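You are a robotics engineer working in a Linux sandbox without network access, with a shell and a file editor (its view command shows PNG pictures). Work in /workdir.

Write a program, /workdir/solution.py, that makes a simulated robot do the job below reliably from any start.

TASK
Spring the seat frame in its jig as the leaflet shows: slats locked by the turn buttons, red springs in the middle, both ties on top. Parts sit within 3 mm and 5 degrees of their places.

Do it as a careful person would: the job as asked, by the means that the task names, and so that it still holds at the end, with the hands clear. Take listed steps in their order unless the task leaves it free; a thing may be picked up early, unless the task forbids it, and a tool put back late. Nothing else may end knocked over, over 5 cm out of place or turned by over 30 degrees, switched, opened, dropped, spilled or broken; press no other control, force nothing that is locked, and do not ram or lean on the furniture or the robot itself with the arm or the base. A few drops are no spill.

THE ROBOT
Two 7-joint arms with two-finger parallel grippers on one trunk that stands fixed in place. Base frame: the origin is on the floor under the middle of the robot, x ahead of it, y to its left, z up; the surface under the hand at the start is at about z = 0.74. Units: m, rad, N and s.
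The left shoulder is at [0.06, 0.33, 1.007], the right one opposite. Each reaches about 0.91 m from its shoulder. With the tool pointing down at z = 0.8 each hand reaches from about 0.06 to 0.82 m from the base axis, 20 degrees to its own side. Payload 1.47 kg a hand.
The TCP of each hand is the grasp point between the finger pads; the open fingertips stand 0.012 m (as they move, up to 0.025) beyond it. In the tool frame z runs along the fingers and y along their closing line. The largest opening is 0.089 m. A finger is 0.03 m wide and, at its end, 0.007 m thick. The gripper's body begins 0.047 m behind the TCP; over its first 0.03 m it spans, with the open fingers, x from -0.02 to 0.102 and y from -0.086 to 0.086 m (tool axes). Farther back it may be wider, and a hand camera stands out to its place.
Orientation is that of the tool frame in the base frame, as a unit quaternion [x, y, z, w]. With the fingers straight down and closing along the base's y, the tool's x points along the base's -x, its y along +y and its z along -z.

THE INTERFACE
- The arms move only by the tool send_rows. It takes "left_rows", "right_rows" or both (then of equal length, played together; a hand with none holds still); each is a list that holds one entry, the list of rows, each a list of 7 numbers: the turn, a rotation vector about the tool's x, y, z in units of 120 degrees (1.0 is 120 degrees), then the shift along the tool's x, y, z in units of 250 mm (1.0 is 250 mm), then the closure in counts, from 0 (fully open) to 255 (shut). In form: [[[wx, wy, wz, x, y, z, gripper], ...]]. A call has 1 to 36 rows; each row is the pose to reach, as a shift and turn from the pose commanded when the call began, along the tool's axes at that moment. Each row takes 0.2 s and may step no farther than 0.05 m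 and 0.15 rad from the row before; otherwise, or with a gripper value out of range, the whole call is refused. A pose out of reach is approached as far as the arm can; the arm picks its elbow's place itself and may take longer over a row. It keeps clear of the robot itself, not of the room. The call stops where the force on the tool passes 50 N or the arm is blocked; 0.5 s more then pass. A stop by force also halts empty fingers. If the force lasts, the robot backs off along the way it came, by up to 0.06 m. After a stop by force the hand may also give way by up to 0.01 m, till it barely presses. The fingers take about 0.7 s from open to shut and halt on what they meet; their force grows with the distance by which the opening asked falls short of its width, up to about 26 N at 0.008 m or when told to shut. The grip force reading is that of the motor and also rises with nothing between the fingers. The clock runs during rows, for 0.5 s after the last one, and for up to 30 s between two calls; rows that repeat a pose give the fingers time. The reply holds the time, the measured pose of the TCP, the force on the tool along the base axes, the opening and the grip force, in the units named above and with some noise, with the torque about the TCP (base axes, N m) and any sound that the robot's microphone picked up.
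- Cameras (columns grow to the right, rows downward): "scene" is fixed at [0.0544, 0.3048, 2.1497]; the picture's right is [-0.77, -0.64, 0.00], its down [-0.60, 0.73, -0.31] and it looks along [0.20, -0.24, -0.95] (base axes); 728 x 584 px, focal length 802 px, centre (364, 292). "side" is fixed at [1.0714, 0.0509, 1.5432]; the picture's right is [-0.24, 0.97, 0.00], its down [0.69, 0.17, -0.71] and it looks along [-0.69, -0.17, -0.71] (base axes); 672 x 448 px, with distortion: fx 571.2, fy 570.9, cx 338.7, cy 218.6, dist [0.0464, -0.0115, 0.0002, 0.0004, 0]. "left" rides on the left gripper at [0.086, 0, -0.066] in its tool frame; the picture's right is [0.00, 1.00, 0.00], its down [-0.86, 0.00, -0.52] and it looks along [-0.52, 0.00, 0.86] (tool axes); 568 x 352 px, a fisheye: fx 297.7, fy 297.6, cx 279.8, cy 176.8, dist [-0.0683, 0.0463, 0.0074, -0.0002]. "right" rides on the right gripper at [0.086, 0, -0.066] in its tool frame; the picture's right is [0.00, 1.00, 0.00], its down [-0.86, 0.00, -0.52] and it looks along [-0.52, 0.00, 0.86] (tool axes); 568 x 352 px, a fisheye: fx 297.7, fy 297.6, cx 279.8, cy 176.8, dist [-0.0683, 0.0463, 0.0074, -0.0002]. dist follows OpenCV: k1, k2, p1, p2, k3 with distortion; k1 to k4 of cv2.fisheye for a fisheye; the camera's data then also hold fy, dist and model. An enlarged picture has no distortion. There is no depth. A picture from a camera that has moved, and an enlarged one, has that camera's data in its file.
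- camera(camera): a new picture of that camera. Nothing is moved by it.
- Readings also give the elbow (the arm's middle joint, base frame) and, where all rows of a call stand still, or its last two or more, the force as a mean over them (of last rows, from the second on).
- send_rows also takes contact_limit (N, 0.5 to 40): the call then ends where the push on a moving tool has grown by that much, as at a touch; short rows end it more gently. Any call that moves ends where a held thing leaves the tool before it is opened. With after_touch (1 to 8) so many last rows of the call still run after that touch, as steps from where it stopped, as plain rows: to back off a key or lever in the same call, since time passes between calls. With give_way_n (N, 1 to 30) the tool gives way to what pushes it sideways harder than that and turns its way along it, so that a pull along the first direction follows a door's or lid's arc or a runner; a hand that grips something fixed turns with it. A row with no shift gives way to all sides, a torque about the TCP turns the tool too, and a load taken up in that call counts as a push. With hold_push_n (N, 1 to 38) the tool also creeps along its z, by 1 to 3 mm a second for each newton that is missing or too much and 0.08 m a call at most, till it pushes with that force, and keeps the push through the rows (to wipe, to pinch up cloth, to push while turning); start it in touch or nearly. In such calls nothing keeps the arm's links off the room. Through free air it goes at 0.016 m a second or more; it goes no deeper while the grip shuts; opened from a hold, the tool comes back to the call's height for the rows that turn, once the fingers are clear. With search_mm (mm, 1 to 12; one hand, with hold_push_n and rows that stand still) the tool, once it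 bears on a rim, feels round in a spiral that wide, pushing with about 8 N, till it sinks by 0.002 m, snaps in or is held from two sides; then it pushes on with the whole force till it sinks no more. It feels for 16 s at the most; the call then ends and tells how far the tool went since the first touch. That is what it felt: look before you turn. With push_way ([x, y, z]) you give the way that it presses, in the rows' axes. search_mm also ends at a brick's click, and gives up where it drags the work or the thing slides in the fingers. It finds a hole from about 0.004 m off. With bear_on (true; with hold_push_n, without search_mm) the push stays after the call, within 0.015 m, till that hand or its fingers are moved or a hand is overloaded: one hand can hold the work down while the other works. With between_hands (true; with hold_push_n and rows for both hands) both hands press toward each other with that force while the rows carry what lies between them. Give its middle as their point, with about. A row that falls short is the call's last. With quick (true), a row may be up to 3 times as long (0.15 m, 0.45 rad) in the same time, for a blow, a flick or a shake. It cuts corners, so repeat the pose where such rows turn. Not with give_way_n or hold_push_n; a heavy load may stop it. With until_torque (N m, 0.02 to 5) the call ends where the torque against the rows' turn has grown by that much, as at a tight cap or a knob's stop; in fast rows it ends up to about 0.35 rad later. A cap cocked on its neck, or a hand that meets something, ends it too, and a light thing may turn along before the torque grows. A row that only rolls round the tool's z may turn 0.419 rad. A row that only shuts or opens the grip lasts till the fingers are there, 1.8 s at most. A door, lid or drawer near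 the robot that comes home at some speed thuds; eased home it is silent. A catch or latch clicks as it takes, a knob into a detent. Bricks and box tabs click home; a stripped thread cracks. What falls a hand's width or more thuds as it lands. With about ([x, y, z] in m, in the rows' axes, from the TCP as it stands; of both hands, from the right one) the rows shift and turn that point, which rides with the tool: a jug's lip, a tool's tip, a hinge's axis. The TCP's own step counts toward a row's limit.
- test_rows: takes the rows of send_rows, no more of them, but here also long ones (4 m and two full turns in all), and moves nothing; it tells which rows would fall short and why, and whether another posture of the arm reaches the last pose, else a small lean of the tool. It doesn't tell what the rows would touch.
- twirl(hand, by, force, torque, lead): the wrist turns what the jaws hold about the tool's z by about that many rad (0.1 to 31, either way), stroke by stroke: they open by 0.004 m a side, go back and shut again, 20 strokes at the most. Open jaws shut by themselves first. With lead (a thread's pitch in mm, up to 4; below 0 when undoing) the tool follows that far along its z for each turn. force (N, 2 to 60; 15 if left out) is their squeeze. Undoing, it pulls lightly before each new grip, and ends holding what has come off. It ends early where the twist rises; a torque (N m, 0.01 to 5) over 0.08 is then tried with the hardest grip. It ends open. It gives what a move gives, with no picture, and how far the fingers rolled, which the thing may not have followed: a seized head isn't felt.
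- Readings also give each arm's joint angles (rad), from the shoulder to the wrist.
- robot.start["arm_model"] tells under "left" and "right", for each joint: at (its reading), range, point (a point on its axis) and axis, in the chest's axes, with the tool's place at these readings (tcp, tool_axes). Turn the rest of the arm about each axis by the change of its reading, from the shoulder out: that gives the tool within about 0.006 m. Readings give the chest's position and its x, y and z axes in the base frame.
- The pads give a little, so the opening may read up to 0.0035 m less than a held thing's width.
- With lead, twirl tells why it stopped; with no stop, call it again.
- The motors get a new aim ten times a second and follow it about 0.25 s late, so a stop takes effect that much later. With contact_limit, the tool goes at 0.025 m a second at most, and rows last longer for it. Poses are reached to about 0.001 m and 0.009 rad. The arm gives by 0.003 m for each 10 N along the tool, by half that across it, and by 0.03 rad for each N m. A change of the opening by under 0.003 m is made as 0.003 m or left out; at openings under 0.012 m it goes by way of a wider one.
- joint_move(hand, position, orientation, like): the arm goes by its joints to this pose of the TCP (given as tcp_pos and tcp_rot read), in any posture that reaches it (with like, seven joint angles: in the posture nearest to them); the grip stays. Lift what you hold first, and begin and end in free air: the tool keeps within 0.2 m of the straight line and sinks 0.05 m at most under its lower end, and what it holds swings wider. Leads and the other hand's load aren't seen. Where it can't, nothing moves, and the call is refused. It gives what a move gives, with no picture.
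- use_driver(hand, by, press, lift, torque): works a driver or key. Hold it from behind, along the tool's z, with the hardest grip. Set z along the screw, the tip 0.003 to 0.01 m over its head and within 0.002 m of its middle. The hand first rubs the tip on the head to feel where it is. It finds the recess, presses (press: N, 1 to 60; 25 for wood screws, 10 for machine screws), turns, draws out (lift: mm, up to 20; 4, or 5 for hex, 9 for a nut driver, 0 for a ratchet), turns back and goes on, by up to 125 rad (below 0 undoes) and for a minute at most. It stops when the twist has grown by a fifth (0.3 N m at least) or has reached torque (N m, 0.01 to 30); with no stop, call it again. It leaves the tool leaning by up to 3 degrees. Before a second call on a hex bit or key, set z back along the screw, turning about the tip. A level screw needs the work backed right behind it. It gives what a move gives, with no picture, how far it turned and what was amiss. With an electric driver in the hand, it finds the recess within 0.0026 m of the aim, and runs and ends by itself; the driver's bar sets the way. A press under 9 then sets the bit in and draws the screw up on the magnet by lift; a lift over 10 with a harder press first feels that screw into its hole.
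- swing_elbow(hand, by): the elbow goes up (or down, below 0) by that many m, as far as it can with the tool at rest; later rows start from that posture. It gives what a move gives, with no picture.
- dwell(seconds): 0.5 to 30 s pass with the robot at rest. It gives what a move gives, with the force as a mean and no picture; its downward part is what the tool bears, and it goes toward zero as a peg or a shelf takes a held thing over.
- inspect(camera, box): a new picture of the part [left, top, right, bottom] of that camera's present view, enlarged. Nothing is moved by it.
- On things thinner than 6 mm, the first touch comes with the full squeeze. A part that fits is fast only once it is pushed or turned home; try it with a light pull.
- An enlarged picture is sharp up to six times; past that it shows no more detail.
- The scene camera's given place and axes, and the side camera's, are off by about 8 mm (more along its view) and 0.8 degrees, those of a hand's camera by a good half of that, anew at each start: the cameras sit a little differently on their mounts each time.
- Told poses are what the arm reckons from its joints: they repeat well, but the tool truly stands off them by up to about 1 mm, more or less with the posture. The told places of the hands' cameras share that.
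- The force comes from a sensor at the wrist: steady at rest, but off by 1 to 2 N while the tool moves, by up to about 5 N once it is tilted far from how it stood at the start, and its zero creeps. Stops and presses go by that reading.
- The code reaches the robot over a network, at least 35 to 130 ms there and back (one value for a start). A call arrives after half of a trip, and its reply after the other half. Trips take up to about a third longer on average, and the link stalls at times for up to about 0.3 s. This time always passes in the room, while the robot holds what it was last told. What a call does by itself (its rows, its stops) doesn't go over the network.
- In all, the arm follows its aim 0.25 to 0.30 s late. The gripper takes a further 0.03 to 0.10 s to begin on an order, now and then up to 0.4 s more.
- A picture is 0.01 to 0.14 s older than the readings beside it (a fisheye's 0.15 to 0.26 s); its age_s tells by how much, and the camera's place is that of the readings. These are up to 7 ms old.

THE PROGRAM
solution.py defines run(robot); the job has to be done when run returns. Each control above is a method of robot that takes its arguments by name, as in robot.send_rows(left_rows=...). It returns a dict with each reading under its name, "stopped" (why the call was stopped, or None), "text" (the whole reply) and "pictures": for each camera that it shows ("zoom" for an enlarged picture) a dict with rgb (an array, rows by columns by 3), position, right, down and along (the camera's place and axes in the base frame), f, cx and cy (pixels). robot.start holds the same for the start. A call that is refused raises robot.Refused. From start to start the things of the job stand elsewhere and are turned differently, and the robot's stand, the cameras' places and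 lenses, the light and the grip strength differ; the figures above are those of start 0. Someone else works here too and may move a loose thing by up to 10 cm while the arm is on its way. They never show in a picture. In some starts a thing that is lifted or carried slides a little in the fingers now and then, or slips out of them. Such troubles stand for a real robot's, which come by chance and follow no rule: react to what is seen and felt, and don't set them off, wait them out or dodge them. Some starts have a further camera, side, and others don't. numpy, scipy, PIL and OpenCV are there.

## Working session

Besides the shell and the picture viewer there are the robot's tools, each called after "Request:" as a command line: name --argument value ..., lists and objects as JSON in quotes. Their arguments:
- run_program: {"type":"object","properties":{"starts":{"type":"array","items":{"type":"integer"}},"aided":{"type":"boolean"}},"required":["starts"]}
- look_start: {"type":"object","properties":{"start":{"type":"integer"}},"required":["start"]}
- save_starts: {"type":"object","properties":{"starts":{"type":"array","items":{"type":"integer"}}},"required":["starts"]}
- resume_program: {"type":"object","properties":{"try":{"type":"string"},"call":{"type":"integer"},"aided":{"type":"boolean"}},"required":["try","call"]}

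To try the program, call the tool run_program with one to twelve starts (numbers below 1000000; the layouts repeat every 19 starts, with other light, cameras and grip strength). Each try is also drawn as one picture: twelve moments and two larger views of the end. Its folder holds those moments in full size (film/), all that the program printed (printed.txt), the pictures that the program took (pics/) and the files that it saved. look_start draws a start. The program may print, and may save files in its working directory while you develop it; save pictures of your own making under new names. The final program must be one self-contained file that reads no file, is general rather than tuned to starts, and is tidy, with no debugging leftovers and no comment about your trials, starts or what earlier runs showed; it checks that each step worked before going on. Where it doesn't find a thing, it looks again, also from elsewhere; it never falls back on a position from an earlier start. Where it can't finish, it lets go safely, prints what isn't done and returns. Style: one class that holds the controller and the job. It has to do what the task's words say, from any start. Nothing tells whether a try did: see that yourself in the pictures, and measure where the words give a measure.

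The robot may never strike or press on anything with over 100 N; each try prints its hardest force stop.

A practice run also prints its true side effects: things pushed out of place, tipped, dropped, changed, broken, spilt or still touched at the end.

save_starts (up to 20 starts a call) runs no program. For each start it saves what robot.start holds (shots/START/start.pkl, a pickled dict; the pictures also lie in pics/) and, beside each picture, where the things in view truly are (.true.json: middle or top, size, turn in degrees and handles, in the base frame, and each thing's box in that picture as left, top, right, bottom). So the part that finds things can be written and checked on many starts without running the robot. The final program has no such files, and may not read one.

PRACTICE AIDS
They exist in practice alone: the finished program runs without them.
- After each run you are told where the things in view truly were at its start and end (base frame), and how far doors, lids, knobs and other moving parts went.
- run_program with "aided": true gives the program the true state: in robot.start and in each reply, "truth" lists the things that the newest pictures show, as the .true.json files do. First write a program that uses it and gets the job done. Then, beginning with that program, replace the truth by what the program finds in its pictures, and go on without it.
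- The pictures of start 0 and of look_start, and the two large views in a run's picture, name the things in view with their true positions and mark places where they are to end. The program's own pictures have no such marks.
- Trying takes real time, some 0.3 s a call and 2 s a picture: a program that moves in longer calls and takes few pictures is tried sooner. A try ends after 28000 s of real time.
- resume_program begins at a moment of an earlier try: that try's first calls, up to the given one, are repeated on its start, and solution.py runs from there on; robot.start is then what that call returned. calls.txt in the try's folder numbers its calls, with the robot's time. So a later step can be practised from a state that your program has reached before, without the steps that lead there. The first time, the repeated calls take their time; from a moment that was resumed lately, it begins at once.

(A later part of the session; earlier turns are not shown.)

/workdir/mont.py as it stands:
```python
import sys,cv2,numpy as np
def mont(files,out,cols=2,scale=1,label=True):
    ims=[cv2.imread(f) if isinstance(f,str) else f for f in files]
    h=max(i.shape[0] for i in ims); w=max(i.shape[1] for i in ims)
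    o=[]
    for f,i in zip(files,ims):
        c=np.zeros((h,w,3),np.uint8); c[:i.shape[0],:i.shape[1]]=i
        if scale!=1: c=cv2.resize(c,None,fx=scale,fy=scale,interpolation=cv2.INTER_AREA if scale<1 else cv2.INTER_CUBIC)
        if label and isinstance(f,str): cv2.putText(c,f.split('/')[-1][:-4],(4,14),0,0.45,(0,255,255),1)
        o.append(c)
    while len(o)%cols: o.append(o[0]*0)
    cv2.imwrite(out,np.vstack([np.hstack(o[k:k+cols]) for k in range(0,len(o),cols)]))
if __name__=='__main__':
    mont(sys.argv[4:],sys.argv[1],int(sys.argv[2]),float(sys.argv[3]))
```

View /workdir/v/a.png

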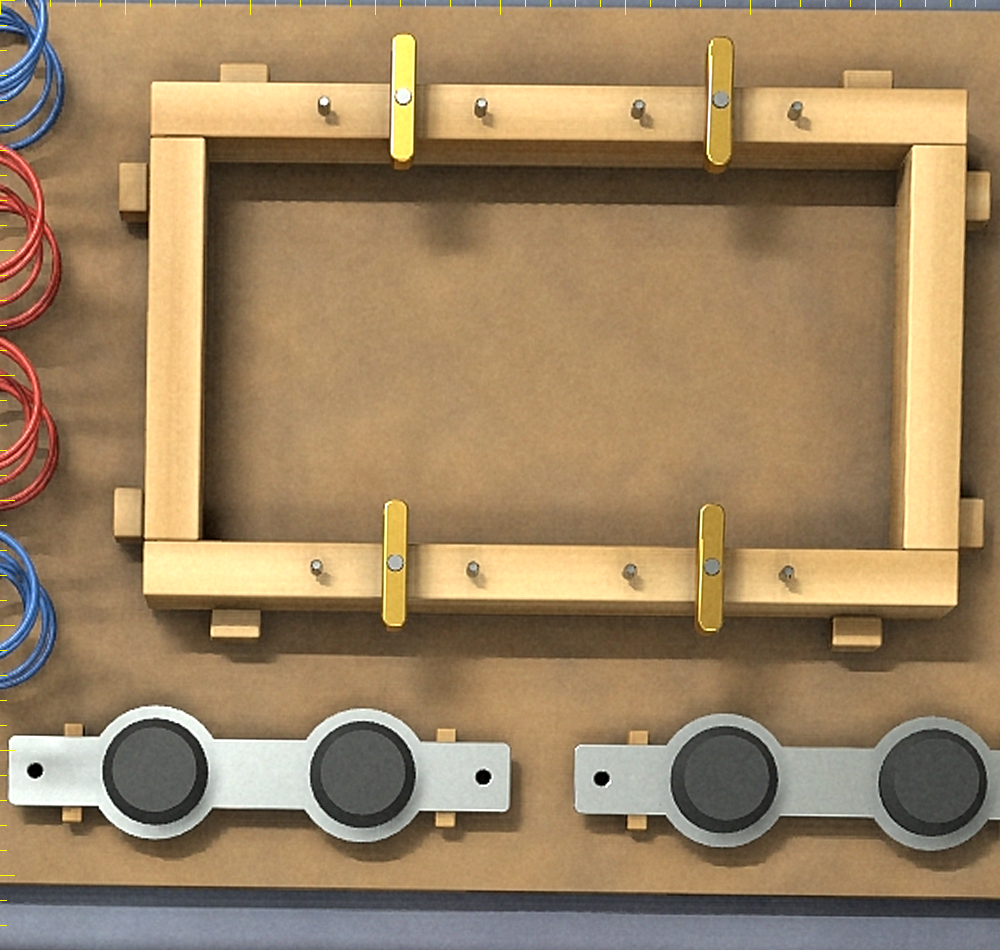

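```bash
cd /workdir; cat > dev/p0_head.py <<'E'
"""Springs a seat frame in its jig: slats, turn buttons, red springs, blue springs, ties.

Parts are found in the overhead picture, measured again by the hand cameras just before
they are gripped and just before they are set down, and lowered under a force limit.
Poses are 4 x 4 matrices in the base frame; lengths are metres, angles radians.
"""
from itertools import permutations, product
from types import SimpleNamespace as Record

import cv2
import numpy as np
from scipy.optimize import least_squares
from scipy.spatial.transform import Rotation

MM = 0.001
DEG = np.pi / 180
UP = np.array([0.0, 0.0, 1.0])


# ---------------------------------------------------------------- poses

def pose(position=(0, 0, 0), turn=(0, 0, 0)):
    """The pose with this position and this rotation vector."""
    matrix = np.eye(4)
    matrix[:3, :3] = Rotation.from_rotvec(np.array(turn, float)).as_matrix()
    matrix[:3, 3] = position
    return matrix


def flat(x=0.0, y=0.0, z=0.0, yaw=0.0):
    """A level pose."""
    return pose((x, y, z), (0, 0, yaw))


def nudge(step):
    """The pose of a six-vector: shift, then rotation vector."""
    return pose(step[:3], step[3:])


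def gap(first, second):
    """The six-vector that leads from one pose to another, in the first one's axes."""
    between = np.linalg.inv(first) @ second
    return np.r_[between[:3, 3], Rotation.from_matrix(between[:3, :3]).as_rotvec()]


def carry(matrix, points):
    return np.asarray(points) @ matrix[:3, :3].T + matrix[:3, 3]


def heading(matrix):
    return np.arctan2(matrix[1, 0], matrix[0, 0])


def lean(matrix):
    """How far a pose's z axis leans from the vertical."""
    return np.arccos(np.clip(matrix[2, 2], -1, 1))


def wrap(angle, period=2 * np.pi):
    return (angle + period / 2) % period - period / 2


def apart(first, second):
    """The horizontal distance between two poses."""
    return np.linalg.norm(first[:2, 3] - second[:2, 3])


def raised(matrix, by):
    return flat(z=by) @ matrix


def spread(shift_mm, turn_deg):
    """Six standard deviations from millimetres and degrees (one value or three of each)."""
    return np.r_[np.ones(3) * shift_mm * MM, np.ones(3) * turn_deg * DEG]

E
cat > dev/p1_shapes.py <<'E'

# ---------------------------------------------------------------- the things of the job
# The frame's origin is the middle of its top face, x along the slats; a slat's and a tie's
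# is the middle of the underside, x along it; a spring's is its middle, z along its axis.

FRAME_TOP = 0.782
FRAME_HEIGHT = 30 * MM
FRAME_HALF = np.array([102, 161]) * MM
RAIL = 22 * MM
PIN_X = 91 * MM
SLAT_Y = np.array([-93, -31, 31, 93]) * MM
BUTTONS = [(x, y) for x in (-PIN_X, PIN_X) for y in (-62 * MM, 62 * MM)]
BOSS_X = 42 * MM
PLATE = 3 * MM
D = dict(sw=14., sl=102., sr=27., hr=3.5, hx=91., bx=42., b0=21.5, b1=17.5, bz0=3., bz1=12., pt=3., bzm=6.,
         fx=102., fy=161., ix=80., iy=139., fz=0., pr=2.4, pr1=1.5, pz0=8., pz1=10., vr=3.5, vz=15., px=91.,
         bl=25., bw=5., bb=4., bt=14., tr=26., tz0=9., tz1=12., rw=6., rz=22., rl=119., tp=62.)

GREY, DARK, WOOD, BRASS, BLACK, RED, BLUE = range(7)
CHANNELS = np.array([[-1, 0, 1], [-0.4, -0.4, -0.4], [0.5, 0.5, 0], [0.5, 0.5, -1],
                     [0, 0, 0], [1, -2, 1], [-1, 0, 1]], np.float32)


def circle(x, y, radius, count):
    """Points on a circle and their outward normals."""
    angle = (np.arange(count) + 0.5) * 2 * np.pi / count
    normals = np.c_[np.cos(angle), np.sin(angle)]
    return normals * radius + (x, y), normals


def oblong(half_x, half_y, step, corner):
    """Points on a rectangle's sides, short of its corners, and their outward normals."""
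    points, normals = [], []
    for normal, depth, half in (((1, 0), half_x, half_y), ((0, 1), half_y, half_x)):
        along = np.linspace(corner - half, half - corner, max(2, int(2 * (half - corner) / step) + 1))
        for sign in (1, -1):
            out = sign * np.array(normal, float)
            points += [out * depth + np.array(normal[::-1]) * t for t in along]
            normals += [out] * len(along)
    return np.array(points), np.array(normals)


def wall(outline, foot, top, channel, taper=0.0, keep=None, far_only=False, tag=''):
    """Samples of a wall: its top and foot points, outward normal and the channel it shows in."""
    points, normals = outline
    if keep is not None:
        points, normals = points[keep(points)], normals[keep(points)]
    ones = np.ones(len(points))
    return Record(top=np.c_[points - taper * normals, top * ones], foot=np.c_[points, foot * ones],
                  out=np.c_[normals, 0 * ones], channel=np.full(len(points), channel),
                  far_only=np.full(len(points), far_only), tag=np.full(len(points), tag, object))


def joined(walls):
    return Record(**{key: np.concatenate([vars(w)[key] for w in walls]) for key in vars(walls[0])})


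def placed(walls, matrix):
    return Record(**{**vars(walls), "top": carry(matrix, walls.top), "foot": carry(matrix, walls.foot),
                     "out": walls.out @ matrix[:3, :3].T})


def slat_walls():
    d=Record(**{k:v*MM for k,v in D.items()})
    walls = [wall(oblong(d.sl, d.sw, 4 * MM, 3 * MM), 0, d.pt, GREY,
                  keep=lambda p: abs(abs(p[:, 0]) - BOSS_X) > 25 * MM, tag='strip')]
    for side in (-1, 1):
        hole, normals = circle(side * d.hx, 0, d.hr, 10)
        walls += [wall(circle(side * d.bx, 0, d.sr, 40), 0, d.pt, GREY,
                       keep=lambda p: abs(p[:, 1]) > 16 * MM, tag='disc'),
                  wall(circle(side * d.bx, 0, d.b0, 32), d.bz0, d.bz1, DARK, taper=d.b0-d.b1, tag='boss'),
                  wall((hole, -normals), 0, d.pt, GREY, far_only=True, tag='hole')]
    return joined(walls)


def button_walls():
    d=Record(**{k:v*MM for k,v in D.items()})
    return wall(oblong(d.bl, d.bw, 4 * MM, 3.5 * MM), d.bb, d.bt, BRASS, tag='button')


def frame_walls():
    d=Record(**{k:v*MM for k,v in D.items()})
    def clear(p):
        return abs(abs(p[:, 1]) - 62 * MM) > 12 * MM
    inner, normals = oblong(d.ix, d.iy, 10 * MM, 6 * MM)
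    walls = [wall(oblong(d.fx, d.fy, 10 * MM, 6 * MM), -FRAME_HEIGHT, d.fz, WOOD, keep=clear, far_only=True, tag='outer'),
             wall((inner, -normals), -FRAME_HEIGHT, d.fz, WOOD, keep=clear, far_only=True, tag='inner')]
    for x, y in product((-d.px, d.px), SLAT_Y):
        walls.append(wall(circle(x, y, d.pr, 8), d.pz0, d.pz1, GREY, taper=d.pr-d.pr1, tag='pin'))
    for x, y in BUTTONS:
        walls.append(wall(circle(np.sign(x)*d.px, y, d.vr, 14), d.bt, d.vz, GREY, tag='pivot'))
    return joined(walls)


def tie_walls():
    d=Record(**{k:v*MM for k,v in D.items()})
    walls = [wall(circle(x*d.tp/.062, 0, d.tr, 36), d.tz0, d.tz1, BLACK, keep=lambda p: abs(p[:, 1]) > 9 * MM, tag='tdisc')
             for x in SLAT_Y]
    walls.append(wall(oblong(d.rl, d.rw, 1.5 * MM, 1.5 * MM), d.tz1, d.rz, BLACK,
                      keep=lambda p: (abs(p[:, :1] - SLAT_Y).min(1) > 25.5 * MM), tag='rib'))
    return joined(walls)

E
cat > dev/p2_fit.py <<'E'

# ---------------------------------------------------------------- pictures

def make_view(picture, fix=np.eye(4)):
    """A pinhole picture with its told pose, its pose after the correction, and colour channels."""
    told = np.eye(4)
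    axes = np.array([picture["right"], picture["down"], picture["along"]], float).T
    told[:3, :3] = Rotation.from_matrix(axes).as_matrix()
    told[:3, 3] = picture["position"]
    rgb = cv2.GaussianBlur(np.asarray(picture["rgb"], np.float32), (0, 0), 0.7)
    channels = rgb @ CHANNELS.T
    channels[..., BLACK] = 0.6 * rgb.min(2) - rgb.max(2)
    channels[..., RED] = rgb[..., 0] - 2 * rgb[..., 1] + rgb[..., 2] - np.maximum(rgb[..., 2] - rgb[..., 1], 0) * 2
    return Record(rgb=rgb, channels=np.ascontiguousarray(np.moveaxis(channels, 2, 0)), told=told,
                  pose=told @ fix, f=picture["f"], centre=np.array([picture["cx"], picture["cy"]]) - 0.5,
                  hidden=np.zeros(rgb.shape[:2], np.uint8))


def project(view, points):
    """Pixels and depths of points."""
    local = (points - view.pose[:3, 3]) @ view.pose[:3, :3]
    depth = np.maximum(local[..., 2], 1e-3)
    return view.f * local[..., :2] / depth[..., None] + view.centre, depth


def sample(image, pixels, outside=0):
    pixels = np.clip(pixels, -9999, 9999).astype(np.float32)
    return cv2.remap(image, pixels[..., 0], pixels[..., 1], cv2.INTER_LINEAR, borderValue=(outside,) * 3)


def in_sight(view, pixels, hidden=None):
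    mask = view.hidden if hidden is None else view.hidden | hidden
    height, width = mask.shape
    column, row = np.round(np.clip(pixels, -1, 9999)).astype(int).T
    inside = (column > 2) & (row > 2) & (column < width - 3) & (row < height - 3)
    return inside & (mask[row.clip(0, height - 1), column.clip(0, width - 1)] == 0)


def silhouette(walls, eye):
    """Of each wall sample the point that bounds the thing as seen from the eye, and its use."""
    slope = walls.top - walls.foot
    facing = walls.out * slope[:, 2:] - UP * (slope * walls.out).sum(1, keepdims=True)
    near = (facing * (eye - walls.top)).sum(1) > 0
    return np.where(near[:, None], walls.foot, walls.top), ~(near & walls.far_only)


def probe(view, model, matrix, reach):
    """Looks across the model's outline for edges (for wire: ridges) within reach of it.

    Gives the model's points, how far off the feature lies (m), how that distance changes
    with the pose, and the feature's strength.
    """
    eye = carry(np.linalg.inv(matrix), view.pose[:3, 3])
    is_wire = hasattr(model, "wire")
    if is_wire:
        points, tangents, usable = model.wire, model.tangent, True
        channel = np.full(len(points), model.channel)
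    else:
        points, usable = silhouette(model, eye)
        tangents, channel = np.cross(UP, model.out) * np.sign(eye[2]), model.channel
    pixels, depth = project(view, carry(matrix, points))
    usable = usable & in_sight(view, pixels) & (depth > 0.02)
    if not usable.any():
        return None
    points, tangents, channel, pixels, depth = (a[usable] for a in (points, tangents, channel, pixels, depth))
    along = project(view, carry(matrix, points + 0.1 * MM * tangents))[0] - pixels
    along /= np.linalg.norm(along, axis=1, keepdims=True) + 1e-12
    across = np.c_[-along[:, 1], along[:, 0]]
    scale = view.f / depth
    span = np.maximum(reach * scale, 2.0)
    steps = np.linspace(-1, 1, 25)
    offsets = span[:, None] * steps
    width = np.maximum(WIRE * scale * 1.5, 2.0) if is_wire else np.maximum(span / 12, 1.0)
    taps = ((-1, -0.5), (0, 1), (1, -0.5)) if is_wire else ((-1, 1), (1, -1))
    response = np.zeros(offsets.shape, np.float32)
    for index in np.unique(channel):
        rows = channel == index
        for (tap, weight), slide in product(taps, (-1, 1)):
            where = (offsets[rows] + tap * width[rows, None])[..., None] * across[rows, None]
            where += (pixels[rows] + slide * along[rows])[:, None]
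            response[rows] += weight / 2 * sample(view.channels[index], where)
    peaks = (response[:, 1:-1] >= response[:, :-2]) & (response[:, 1:-1] > response[:, 2:])
    best = np.argmax(response[:, 1:-1] * peaks * np.exp(-steps[1:-1] ** 2), axis=1) + 1
    rows = np.arange(len(best))
    before, strength, after = (response[rows, best + k] for k in (-1, 0, 1))
    fraction = np.clip(0.5 * (before - after) / np.minimum(before - 2 * strength + after, -1e-6), -1, 1)
    miss = (steps[best] + fraction / 12) * span / scale
    ray = (pixels - view.centre) / view.f
    pull = np.c_[across, -(across * ray).sum(1)] @ view.pose[:3, :3].T @ matrix[:3, :3]
    return Record(miss=miss, slope=np.c_[pull, np.cross(points, pull)], pixel=1 / scale,
                  strength=strength * peaks[rows, best - 1], usable=usable, pixels=pixels, across=across)


def fit(views, model, start, sigma, reach=6 * MM, prior=None):
    """The pose at which the model's outline meets the pictures, held to the prior by sigma.

    Gives the pose, the share of the outline in sight that was matched, the number of
    samples in sight and the information matrix.
    """
    prior = start if prior is None else prior
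    matrix, stiffness = start, np.diag(1 / sigma ** 2)
    spans = [reach]
    while spans[-1] > 1.2 * MM:
        spans.append(spans[-1] * 0.7)
    for span in spans + spans[-1:]:
        probes = [p for p in (probe(view, model, matrix, span) for view in views) if p]
        if not probes:
            return Record(pose=start, match=0.0, count=0, information=np.zeros((6, 6)))
        miss, slope, pixel, strength = (np.concatenate([vars(p)[key] for p in probes])
                                        for key in ("miss", "slope", "pixel", "strength"))
        trust = np.clip((strength - 3) / 12, 0, 1)
        noise = np.maximum(span / 4, 0.5 * pixel)
        step, drift = np.zeros(6), gap(prior, matrix)
        for softness in (3, 2, 1, 1):
            weight = trust / (1 + ((miss - slope @ step) / (softness * noise)) ** 2) ** 2 / (2 * noise) ** 2
            information = slope.T @ (slope * weight[:, None])
            step = np.linalg.solve(information + stiffness, slope.T @ (weight * miss) - stiffness @ drift)
        matrix = matrix @ nudge(step)
    matched = (abs(miss - slope @ step) < np.maximum(0.6 * MM, pixel)) & (strength > 7)
    return Record(pose=matrix, match=matched.mean(), count=len(miss), information=information)

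E
cat > dev/tools.py <<'E'
import pickle,numpy as np,cv2,sys,glob,importlib
sys.path.insert(0,'/workdir')
from mont import mont
def load(parts=('p0_head','p1_shapes','p2_fit')):
    g={'WIRE':0.0015}
    exec(''.join(open(f'/workdir/dev/{p}.py').read() for p in parts),g)
    return g
def draw(g,view,items,scale=1.5,gain=1.2):
    im=cv2.resize(np.clip(view.rgb[:,:,::-1]*gain,0,255).astype(np.uint8),None,fx=scale,fy=scale,interpolation=cv2.INTER_CUBIC)
    m=cv2.resize(view.hidden,None,fx=scale,fy=scale)>0
    im[m]=im[m]//2+np.array([60,0,60],np.uint8)
    for model,T in items:
        p=g['probe'](view,model,T,0.0012)
        if p is None: continue
        ok=(abs(p.miss)<np.maximum(0.0006,p.pixel))&(p.strength>7)
        for q,o in zip(p.pixels,ok):
            cv2.circle(im,tuple(int(round(x)) for x in ((q+.5)*scale-.5)*16),18,(0,255,0) if o else (255,0,255),-1,cv2.LINE_AA,4)
    return im
E
cat > dev/m2.py <<'E'
from tools import *
g=load(); globals().update(g)
P=pickle.load(open('runs/008_start9/shots.pkl','rb')); F=P[0]['F']
FR=joined([frame_walls()]+[placed(button_walls(),flat(x,y)) for x,y in BUTTONS]); SL=slat_walls(); TI=tie_walls()
ims=[]
T0=flat(*F,0.782)
for k in (4,7):
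    v=make_view(P[k]); r=fit([v],FR,T0,spread(6,1),10*MM); print(r.match,r.count,np.round(gap(T0,r.pose)*1e3,1))
    ims.append(draw(g,v,[(FR,r.pose)]))
v=make_view(P[9]); T=flat(F[0]-.005,F[1]-.305,.76); r=fit([v],SL,T,spread(6,1),10*MM); print(r.match,r.count,np.round(gap(T,r.pose)*1e3,1)); ims.append(draw(g,v,[(SL,r.pose)]))
v=make_view(P[-1]); T=flat(F[0]-.015,F[1]+.396,.752); r=fit([v],TI,T,spread(6,1),10*MM); print(r.match,r.count,np.round(gap(T,r.pose)*1e3,1)); ims.append(draw(g,v,[(TI,r.pose)]))
mont(ims,'v/a.png',2)
E
python3 dev/m2.py
```

```text
0.7086330935251799 278 [-9.8  1.7  2.7 -0.5  2.   3.4]
0.49375 320 [ 3.5 -0.9  6.6 -2.8 -0.2  0.6]
0.7701149425287356 174 [ 6.3 -0.   3.2 -0.5 -5.6  3.5]
0.6878980891719745 157 [-0.5  3.3 -4.1  1.  -2.4  6.4]
```

View /workdir/v/a.png

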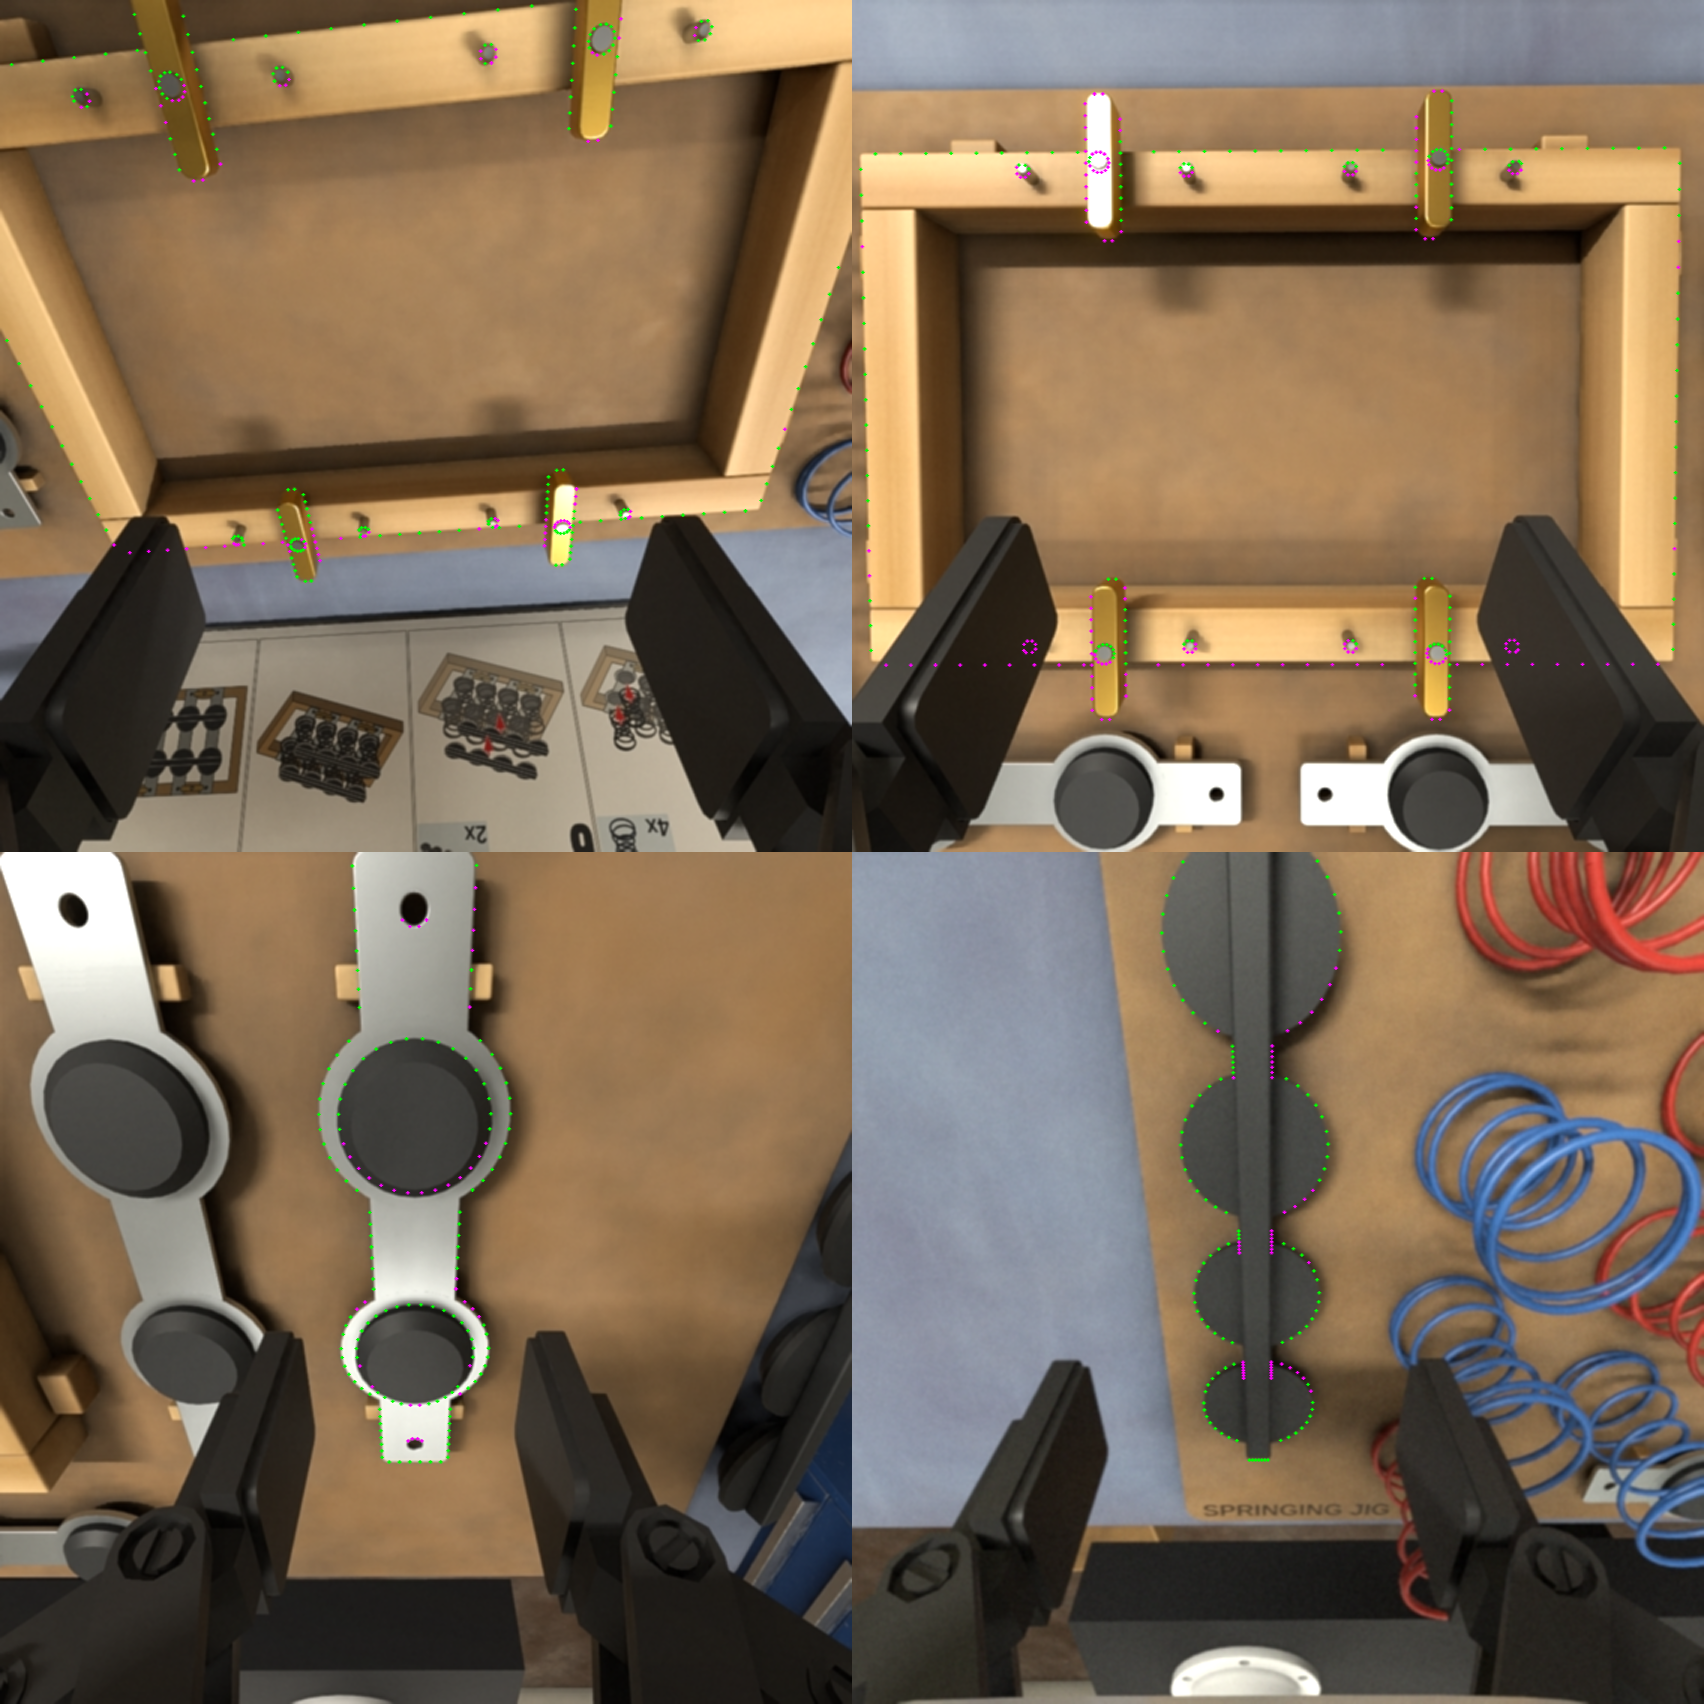

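```bash
cd /workdir; ls; ls dev runs; for f in dev/p0_head.py dev/p1_shapes.py dev/p2_fit.py; do echo "#### $f"; cat $f; done
```

```text
dev
mont.py
pics
runs
shots
solution.py
start0
tr.py
v
dev:
base.py
e1.py
e2.py
e3.py
m1.py
m2.py
p0_head.py
p1_shapes.py
p2_fit.py
tools.py

runs:
002_start1
003_start1
004_start7
005_start1
006_start1
007_start1
008_start0
008_start1
008_start10
008_start14
008_start17
008_start3
008_start5
008_start7
008_start8
008_start9
#### dev/p0_head.py
"""Springs a seat frame in its jig: slats, turn buttons, red springs, blue springs, ties.

Parts are found in the overhead picture, measured again by the hand cameras just before
they are gripped and just before they are set down, and lowered under a force limit.
Poses are 4 x 4 matrices in the base frame; lengths are metres, angles radians.
"""
from itertools import permutations, product
from types import SimpleNamespace as Record

import cv2
import numpy as np
from scipy.optimize import least_squares
from scipy.spatial.transform import Rotation

MM = 0.001
DEG = np.pi / 180
UP = np.array([0.0, 0.0, 1.0])


# ---------------------------------------------------------------- poses

def pose(position=(0, 0, 0), turn=(0, 0, 0)):
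    """The pose with this position and this rotation vector."""
    matrix = np.eye(4)
    matrix[:3, :3] = Rotation.from_rotvec(np.array(turn, float)).as_matrix()
    matrix[:3, 3] = position
    return matrix


def flat(x=0.0, y=0.0, z=0.0, yaw=0.0):
    """A level pose."""
    return pose((x, y, z), (0, 0, yaw))


def nudge(step):
    """The pose of a six-vector: shift, then rotation vector."""
    return pose(step[:3], step[3:])


def gap(first, second):
    """The six-vector that leads from one pose to another, in the first one's axes."""
    between = np.linalg.inv(first) @ second
    return np.r_[between[:3, 3], Rotation.from_matrix(between[:3, :3]).as_rotvec()]


def carry(matrix, points):
    return np.asarray(points) @ matrix[:3, :3].T + matrix[:3, 3]


def heading(matrix):
    return np.arctan2(matrix[1, 0], matrix[0, 0])


def lean(matrix):
    """How far a pose's z axis leans from the vertical."""
    return np.arccos(np.clip(matrix[2, 2], -1, 1))


def wrap(angle, period=2 * np.pi):
    return (angle + period / 2) % period - period / 2


def apart(first, second):
    """The horizontal distance between two poses."""
    return np.linalg.norm(first[:2, 3] - second[:2, 3])


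def raised(matrix, by):
    return flat(z=by) @ matrix


def spread(shift_mm, turn_deg):
    """Six standard deviations from millimetres and degrees (one value or three of each)."""
    return np.r_[np.ones(3) * shift_mm * MM, np.ones(3) * turn_deg * DEG]

#### dev/p1_shapes.py

# ---------------------------------------------------------------- the things of the job
# The frame's origin is the middle of its top face, x along the slats; a slat's and a tie's
# is the middle of the underside, x along it; a spring's is its middle, z along its axis.

FRAME_TOP = 0.782
FRAME_HEIGHT = 30 * MM
FRAME_HALF = np.array([102, 161]) * MM
RAIL = 22 * MM
PIN_X = 91 * MM
SLAT_Y = np.array([-93, -31, 31, 93]) * MM
BUTTONS = [(x, y) for x in (-PIN_X, PIN_X) for y in (-62 * MM, 62 * MM)]
BOSS_X = 42 * MM
PLATE = 3 * MM
D = dict(sw=14., sl=102., sr=27., hr=3.5, hx=91., bx=42., b0=21.5, b1=17.5, bz0=3., bz1=12., pt=3., bzm=6.,
         fx=102., fy=161., ix=80., iy=139., fz=0., pr=2.4, pr1=1.5, pz0=8., pz1=10., vr=3.5, vz=15., px=91.,
         bl=25., bw=5., bb=4., bt=14., tr=26., tz0=9., tz1=12., rw=6., rz=22., rl=119., tp=62.)

GREY, DARK, WOOD, BRASS, BLACK, RED, BLUE = range(7)
CHANNELS = np.array([[-1, 0, 1], [-0.4, -0.4, -0.4], [0.5, 0.5, 0], [0.5, 0.5, -1],
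                     [0, 0, 0], [1, -2, 1], [-1, 0, 1]], np.float32)


def circle(x, y, radius, count):
    """Points on a circle and their outward normals."""
    angle = (np.arange(count) + 0.5) * 2 * np.pi / count
    normals = np.c_[np.cos(angle), np.sin(angle)]
    return normals * radius + (x, y), normals


def oblong(half_x, half_y, step, corner):
    """Points on a rectangle's sides, short of its corners, and their outward normals."""
    points, normals = [], []
    for normal, depth, half in (((1, 0), half_x, half_y), ((0, 1), half_y, half_x)):
        along = np.linspace(corner - half, half - corner, max(2, int(2 * (half - corner) / step) + 1))
        for sign in (1, -1):
            out = sign * np.array(normal, float)
            points += [out * depth + np.array(normal[::-1]) * t for t in along]
            normals += [out] * len(along)
    return np.array(points), np.array(normals)


def wall(outline, foot, top, channel, taper=0.0, keep=None, far_only=False, tag=''):
    """Samples of a wall: its top and foot points, outward normal and the channel it shows in."""
    points, normals = outline
    if keep is not None:
        points, normals = points[keep(points)], normals[keep(points)]
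    ones = np.ones(len(points))
    return Record(top=np.c_[points - taper * normals, top * ones], foot=np.c_[points, foot * ones],
                  out=np.c_[normals, 0 * ones], channel=np.full(len(points), channel),
                  far_only=np.full(len(points), far_only), tag=np.full(len(points), tag, object))


def joined(walls):
    return Record(**{key: np.concatenate([vars(w)[key] for w in walls]) for key in vars(walls[0])})


def placed(walls, matrix):
    return Record(**{**vars(walls), "top": carry(matrix, walls.top), "foot": carry(matrix, walls.foot),
                     "out": walls.out @ matrix[:3, :3].T})


def slat_walls():
    d=Record(**{k:v*MM for k,v in D.items()})
    walls = [wall(oblong(d.sl, d.sw, 4 * MM, 3 * MM), 0, d.pt, GREY,
                  keep=lambda p: abs(abs(p[:, 0]) - BOSS_X) > 25 * MM, tag='strip')]
    for side in (-1, 1):
        hole, normals = circle(side * d.hx, 0, d.hr, 10)
        walls += [wall(circle(side * d.bx, 0, d.sr, 40), 0, d.pt, GREY,
                       keep=lambda p: abs(p[:, 1]) > 16 * MM, tag='disc'),
                  wall(circle(side * d.bx, 0, d.b0, 32), d.bz0, d.bz1, DARK, taper=d.b0-d.b1, tag='boss'),
                  wall((hole, -normals), 0, d.pt, GREY, far_only=True, tag='hole')]
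    return joined(walls)


def button_walls():
    d=Record(**{k:v*MM for k,v in D.items()})
    return wall(oblong(d.bl, d.bw, 4 * MM, 3.5 * MM), d.bb, d.bt, BRASS, tag='button')


def frame_walls():
    d=Record(**{k:v*MM for k,v in D.items()})
    def clear(p):
        return abs(abs(p[:, 1]) - 62 * MM) > 12 * MM
    inner, normals = oblong(d.ix, d.iy, 10 * MM, 6 * MM)
    walls = [wall(oblong(d.fx, d.fy, 10 * MM, 6 * MM), -FRAME_HEIGHT, d.fz, WOOD, keep=clear, far_only=True, tag='outer'),
             wall((inner, -normals), -FRAME_HEIGHT, d.fz, WOOD, keep=clear, far_only=True, tag='inner')]
    for x, y in product((-d.px, d.px), SLAT_Y):
        walls.append(wall(circle(x, y, d.pr, 8), d.pz0, d.pz1, GREY, taper=d.pr-d.pr1, tag='pin'))
    for x, y in BUTTONS:
        walls.append(wall(circle(np.sign(x)*d.px, y, d.vr, 14), d.bt, d.vz, GREY, tag='pivot'))
    return joined(walls)


def tie_walls():
    d=Record(**{k:v*MM for k,v in D.items()})
    walls = [wall(circle(x*d.tp/.062, 0, d.tr, 36), d.tz0, d.tz1, BLACK, keep=lambda p: abs(p[:, 1]) > 9 * MM, tag='tdisc')
             for x in SLAT_Y]
    walls.append(wall(oblong(d.rl, d.rw, 1.5 * MM, 1.5 * MM), d.tz1, d.rz, BLACK,
                      keep=lambda p: (abs(p[:, :1] - SLAT_Y).min(1) > 25.5 * MM), tag='rib'))
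    return joined(walls)

#### dev/p2_fit.py

# ---------------------------------------------------------------- pictures

def make_view(picture, fix=np.eye(4)):
    """A pinhole picture with its told pose, its pose after the correction, and colour channels."""
    told = np.eye(4)
    axes = np.array([picture["right"], picture["down"], picture["along"]], float).T
    told[:3, :3] = Rotation.from_matrix(axes).as_matrix()
    told[:3, 3] = picture["position"]
    rgb = cv2.GaussianBlur(np.asarray(picture["rgb"], np.float32), (0, 0), 0.7)
    channels = rgb @ CHANNELS.T
    channels[..., BLACK] = 0.6 * rgb.min(2) - rgb.max(2)
    channels[..., RED] = rgb[..., 0] - 2 * rgb[..., 1] + rgb[..., 2] - np.maximum(rgb[..., 2] - rgb[..., 1], 0) * 2
    return Record(rgb=rgb, channels=np.ascontiguousarray(np.moveaxis(channels, 2, 0)), told=told,
                  pose=told @ fix, f=picture["f"], centre=np.array([picture["cx"], picture["cy"]]) - 0.5,
                  hidden=np.zeros(rgb.shape[:2], np.uint8))


def project(view, points):
    """Pixels and depths of points."""
    local = (points - view.pose[:3, 3]) @ view.pose[:3, :3]
    depth = np.maximum(local[..., 2], 1e-3)
    return view.f * local[..., :2] / depth[..., None] + view.centre, depth


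def sample(image, pixels, outside=0):
    pixels = np.clip(pixels, -9999, 9999).astype(np.float32)
    return cv2.remap(image, pixels[..., 0], pixels[..., 1], cv2.INTER_LINEAR, borderValue=(outside,) * 3)


def in_sight(view, pixels, hidden=None):
    mask = view.hidden if hidden is None else view.hidden | hidden
    height, width = mask.shape
    column, row = np.round(np.clip(pixels, -1, 9999)).astype(int).T
    inside = (column > 2) & (row > 2) & (column < width - 3) & (row < height - 3)
    return inside & (mask[row.clip(0, height - 1), column.clip(0, width - 1)] == 0)


def silhouette(walls, eye):
    """Of each wall sample the point that bounds the thing as seen from the eye, and its use."""
    slope = walls.top - walls.foot
    facing = walls.out * slope[:, 2:] - UP * (slope * walls.out).sum(1, keepdims=True)
    near = (facing * (eye - walls.top)).sum(1) > 0
    return np.where(near[:, None], walls.foot, walls.top), ~(near & walls.far_only)


def probe(view, model, matrix, reach):
    """Looks across the model's outline for edges (for wire: ridges) within reach of it.

    Gives the model's points, how far off the feature lies (m), how that distance changes
    with the pose, and the feature's strength.
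    """
    eye = carry(np.linalg.inv(matrix), view.pose[:3, 3])
    is_wire = hasattr(model, "wire")
    if is_wire:
        points, tangents, usable = model.wire, model.tangent, True
        channel = np.full(len(points), model.channel)
    else:
        points, usable = silhouette(model, eye)
        tangents, channel = np.cross(UP, model.out) * np.sign(eye[2]), model.channel
    pixels, depth = project(view, carry(matrix, points))
    usable = usable & in_sight(view, pixels) & (depth > 0.02)
    if not usable.any():
        return None
    points, tangents, channel, pixels, depth = (a[usable] for a in (points, tangents, channel, pixels, depth))
    along = project(view, carry(matrix, points + 0.1 * MM * tangents))[0] - pixels
    along /= np.linalg.norm(along, axis=1, keepdims=True) + 1e-12
    across = np.c_[-along[:, 1], along[:, 0]]
    scale = view.f / depth
    span = np.maximum(reach * scale, 2.0)
    steps = np.linspace(-1, 1, 25)
    offsets = span[:, None] * steps
    width = np.maximum(WIRE * scale * 1.5, 2.0) if is_wire else np.maximum(span / 12, 1.0)
    taps = ((-1, -0.5), (0, 1), (1, -0.5)) if is_wire else ((-1, 1), (1, -1))
    response = np.zeros(offsets.shape, np.float32)
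    for index in np.unique(channel):
        rows = channel == index
        for (tap, weight), slide in product(taps, (-1, 1)):
            where = (offsets[rows] + tap * width[rows, None])[..., None] * across[rows, None]
            where += (pixels[rows] + slide * along[rows])[:, None]
            response[rows] += weight / 2 * sample(view.channels[index], where)
    peaks = (response[:, 1:-1] >= response[:, :-2]) & (response[:, 1:-1] > response[:, 2:])
    best = np.argmax(response[:, 1:-1] * peaks * np.exp(-steps[1:-1] ** 2), axis=1) + 1
    rows = np.arange(len(best))
    before, strength, after = (response[rows, best + k] for k in (-1, 0, 1))
    fraction = np.clip(0.5 * (before - after) / np.minimum(before - 2 * strength + after, -1e-6), -1, 1)
    miss = (steps[best] + fraction / 12) * span / scale
    ray = (pixels - view.centre) / view.f
    pull = np.c_[across, -(across * ray).sum(1)] @ view.pose[:3, :3].T @ matrix[:3, :3]
    return Record(miss=miss, slope=np.c_[pull, np.cross(points, pull)], pixel=1 / scale,
                  strength=strength * peaks[rows, best - 1], usable=usable, pixels=pixels, across=across)


def fit(views, model, start, sigma, reach=6 * MM, prior=None):
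    """The pose at which the model's outline meets the pictures, held to the prior by sigma.

    Gives the pose, the share of the outline in sight that was matched, the number of
    samples in sight and the information matrix.
    """
    prior = start if prior is None else prior
    matrix, stiffness = start, np.diag(1 / sigma ** 2)
    spans = [reach]
    while spans[-1] > 1.2 * MM:
        spans.append(spans[-1] * 0.7)
    for span in spans + spans[-1:]:
        probes = [p for p in (probe(view, model, matrix, span) for view in views) if p]
        if not probes:
            return Record(pose=start, match=0.0, count=0, information=np.zeros((6, 6)))
        miss, slope, pixel, strength = (np.concatenate([vars(p)[key] for p in probes])
                                        for key in ("miss", "slope", "pixel", "strength"))
        trust = np.clip((strength - 3) / 12, 0, 1)
        noise = np.maximum(span / 4, 0.5 * pixel)
        step, drift = np.zeros(6), gap(prior, matrix)
        for softness in (3, 2, 1, 1):
            weight = trust / (1 + ((miss - slope @ step) / (softness * noise)) ** 2) ** 2 / (2 * noise) ** 2
            information = slope.T @ (slope * weight[:, None])
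            step = np.linalg.solve(information + stiffness, slope.T @ (weight * miss) - stiffness @ drift)
        matrix = matrix @ nudge(step)
    matched = (abs(miss - slope @ step) < np.maximum(0.6 * MM, pixel)) & (strength > 7)
    return Record(pose=matrix, match=matched.mean(), count=len(miss), information=information)
```

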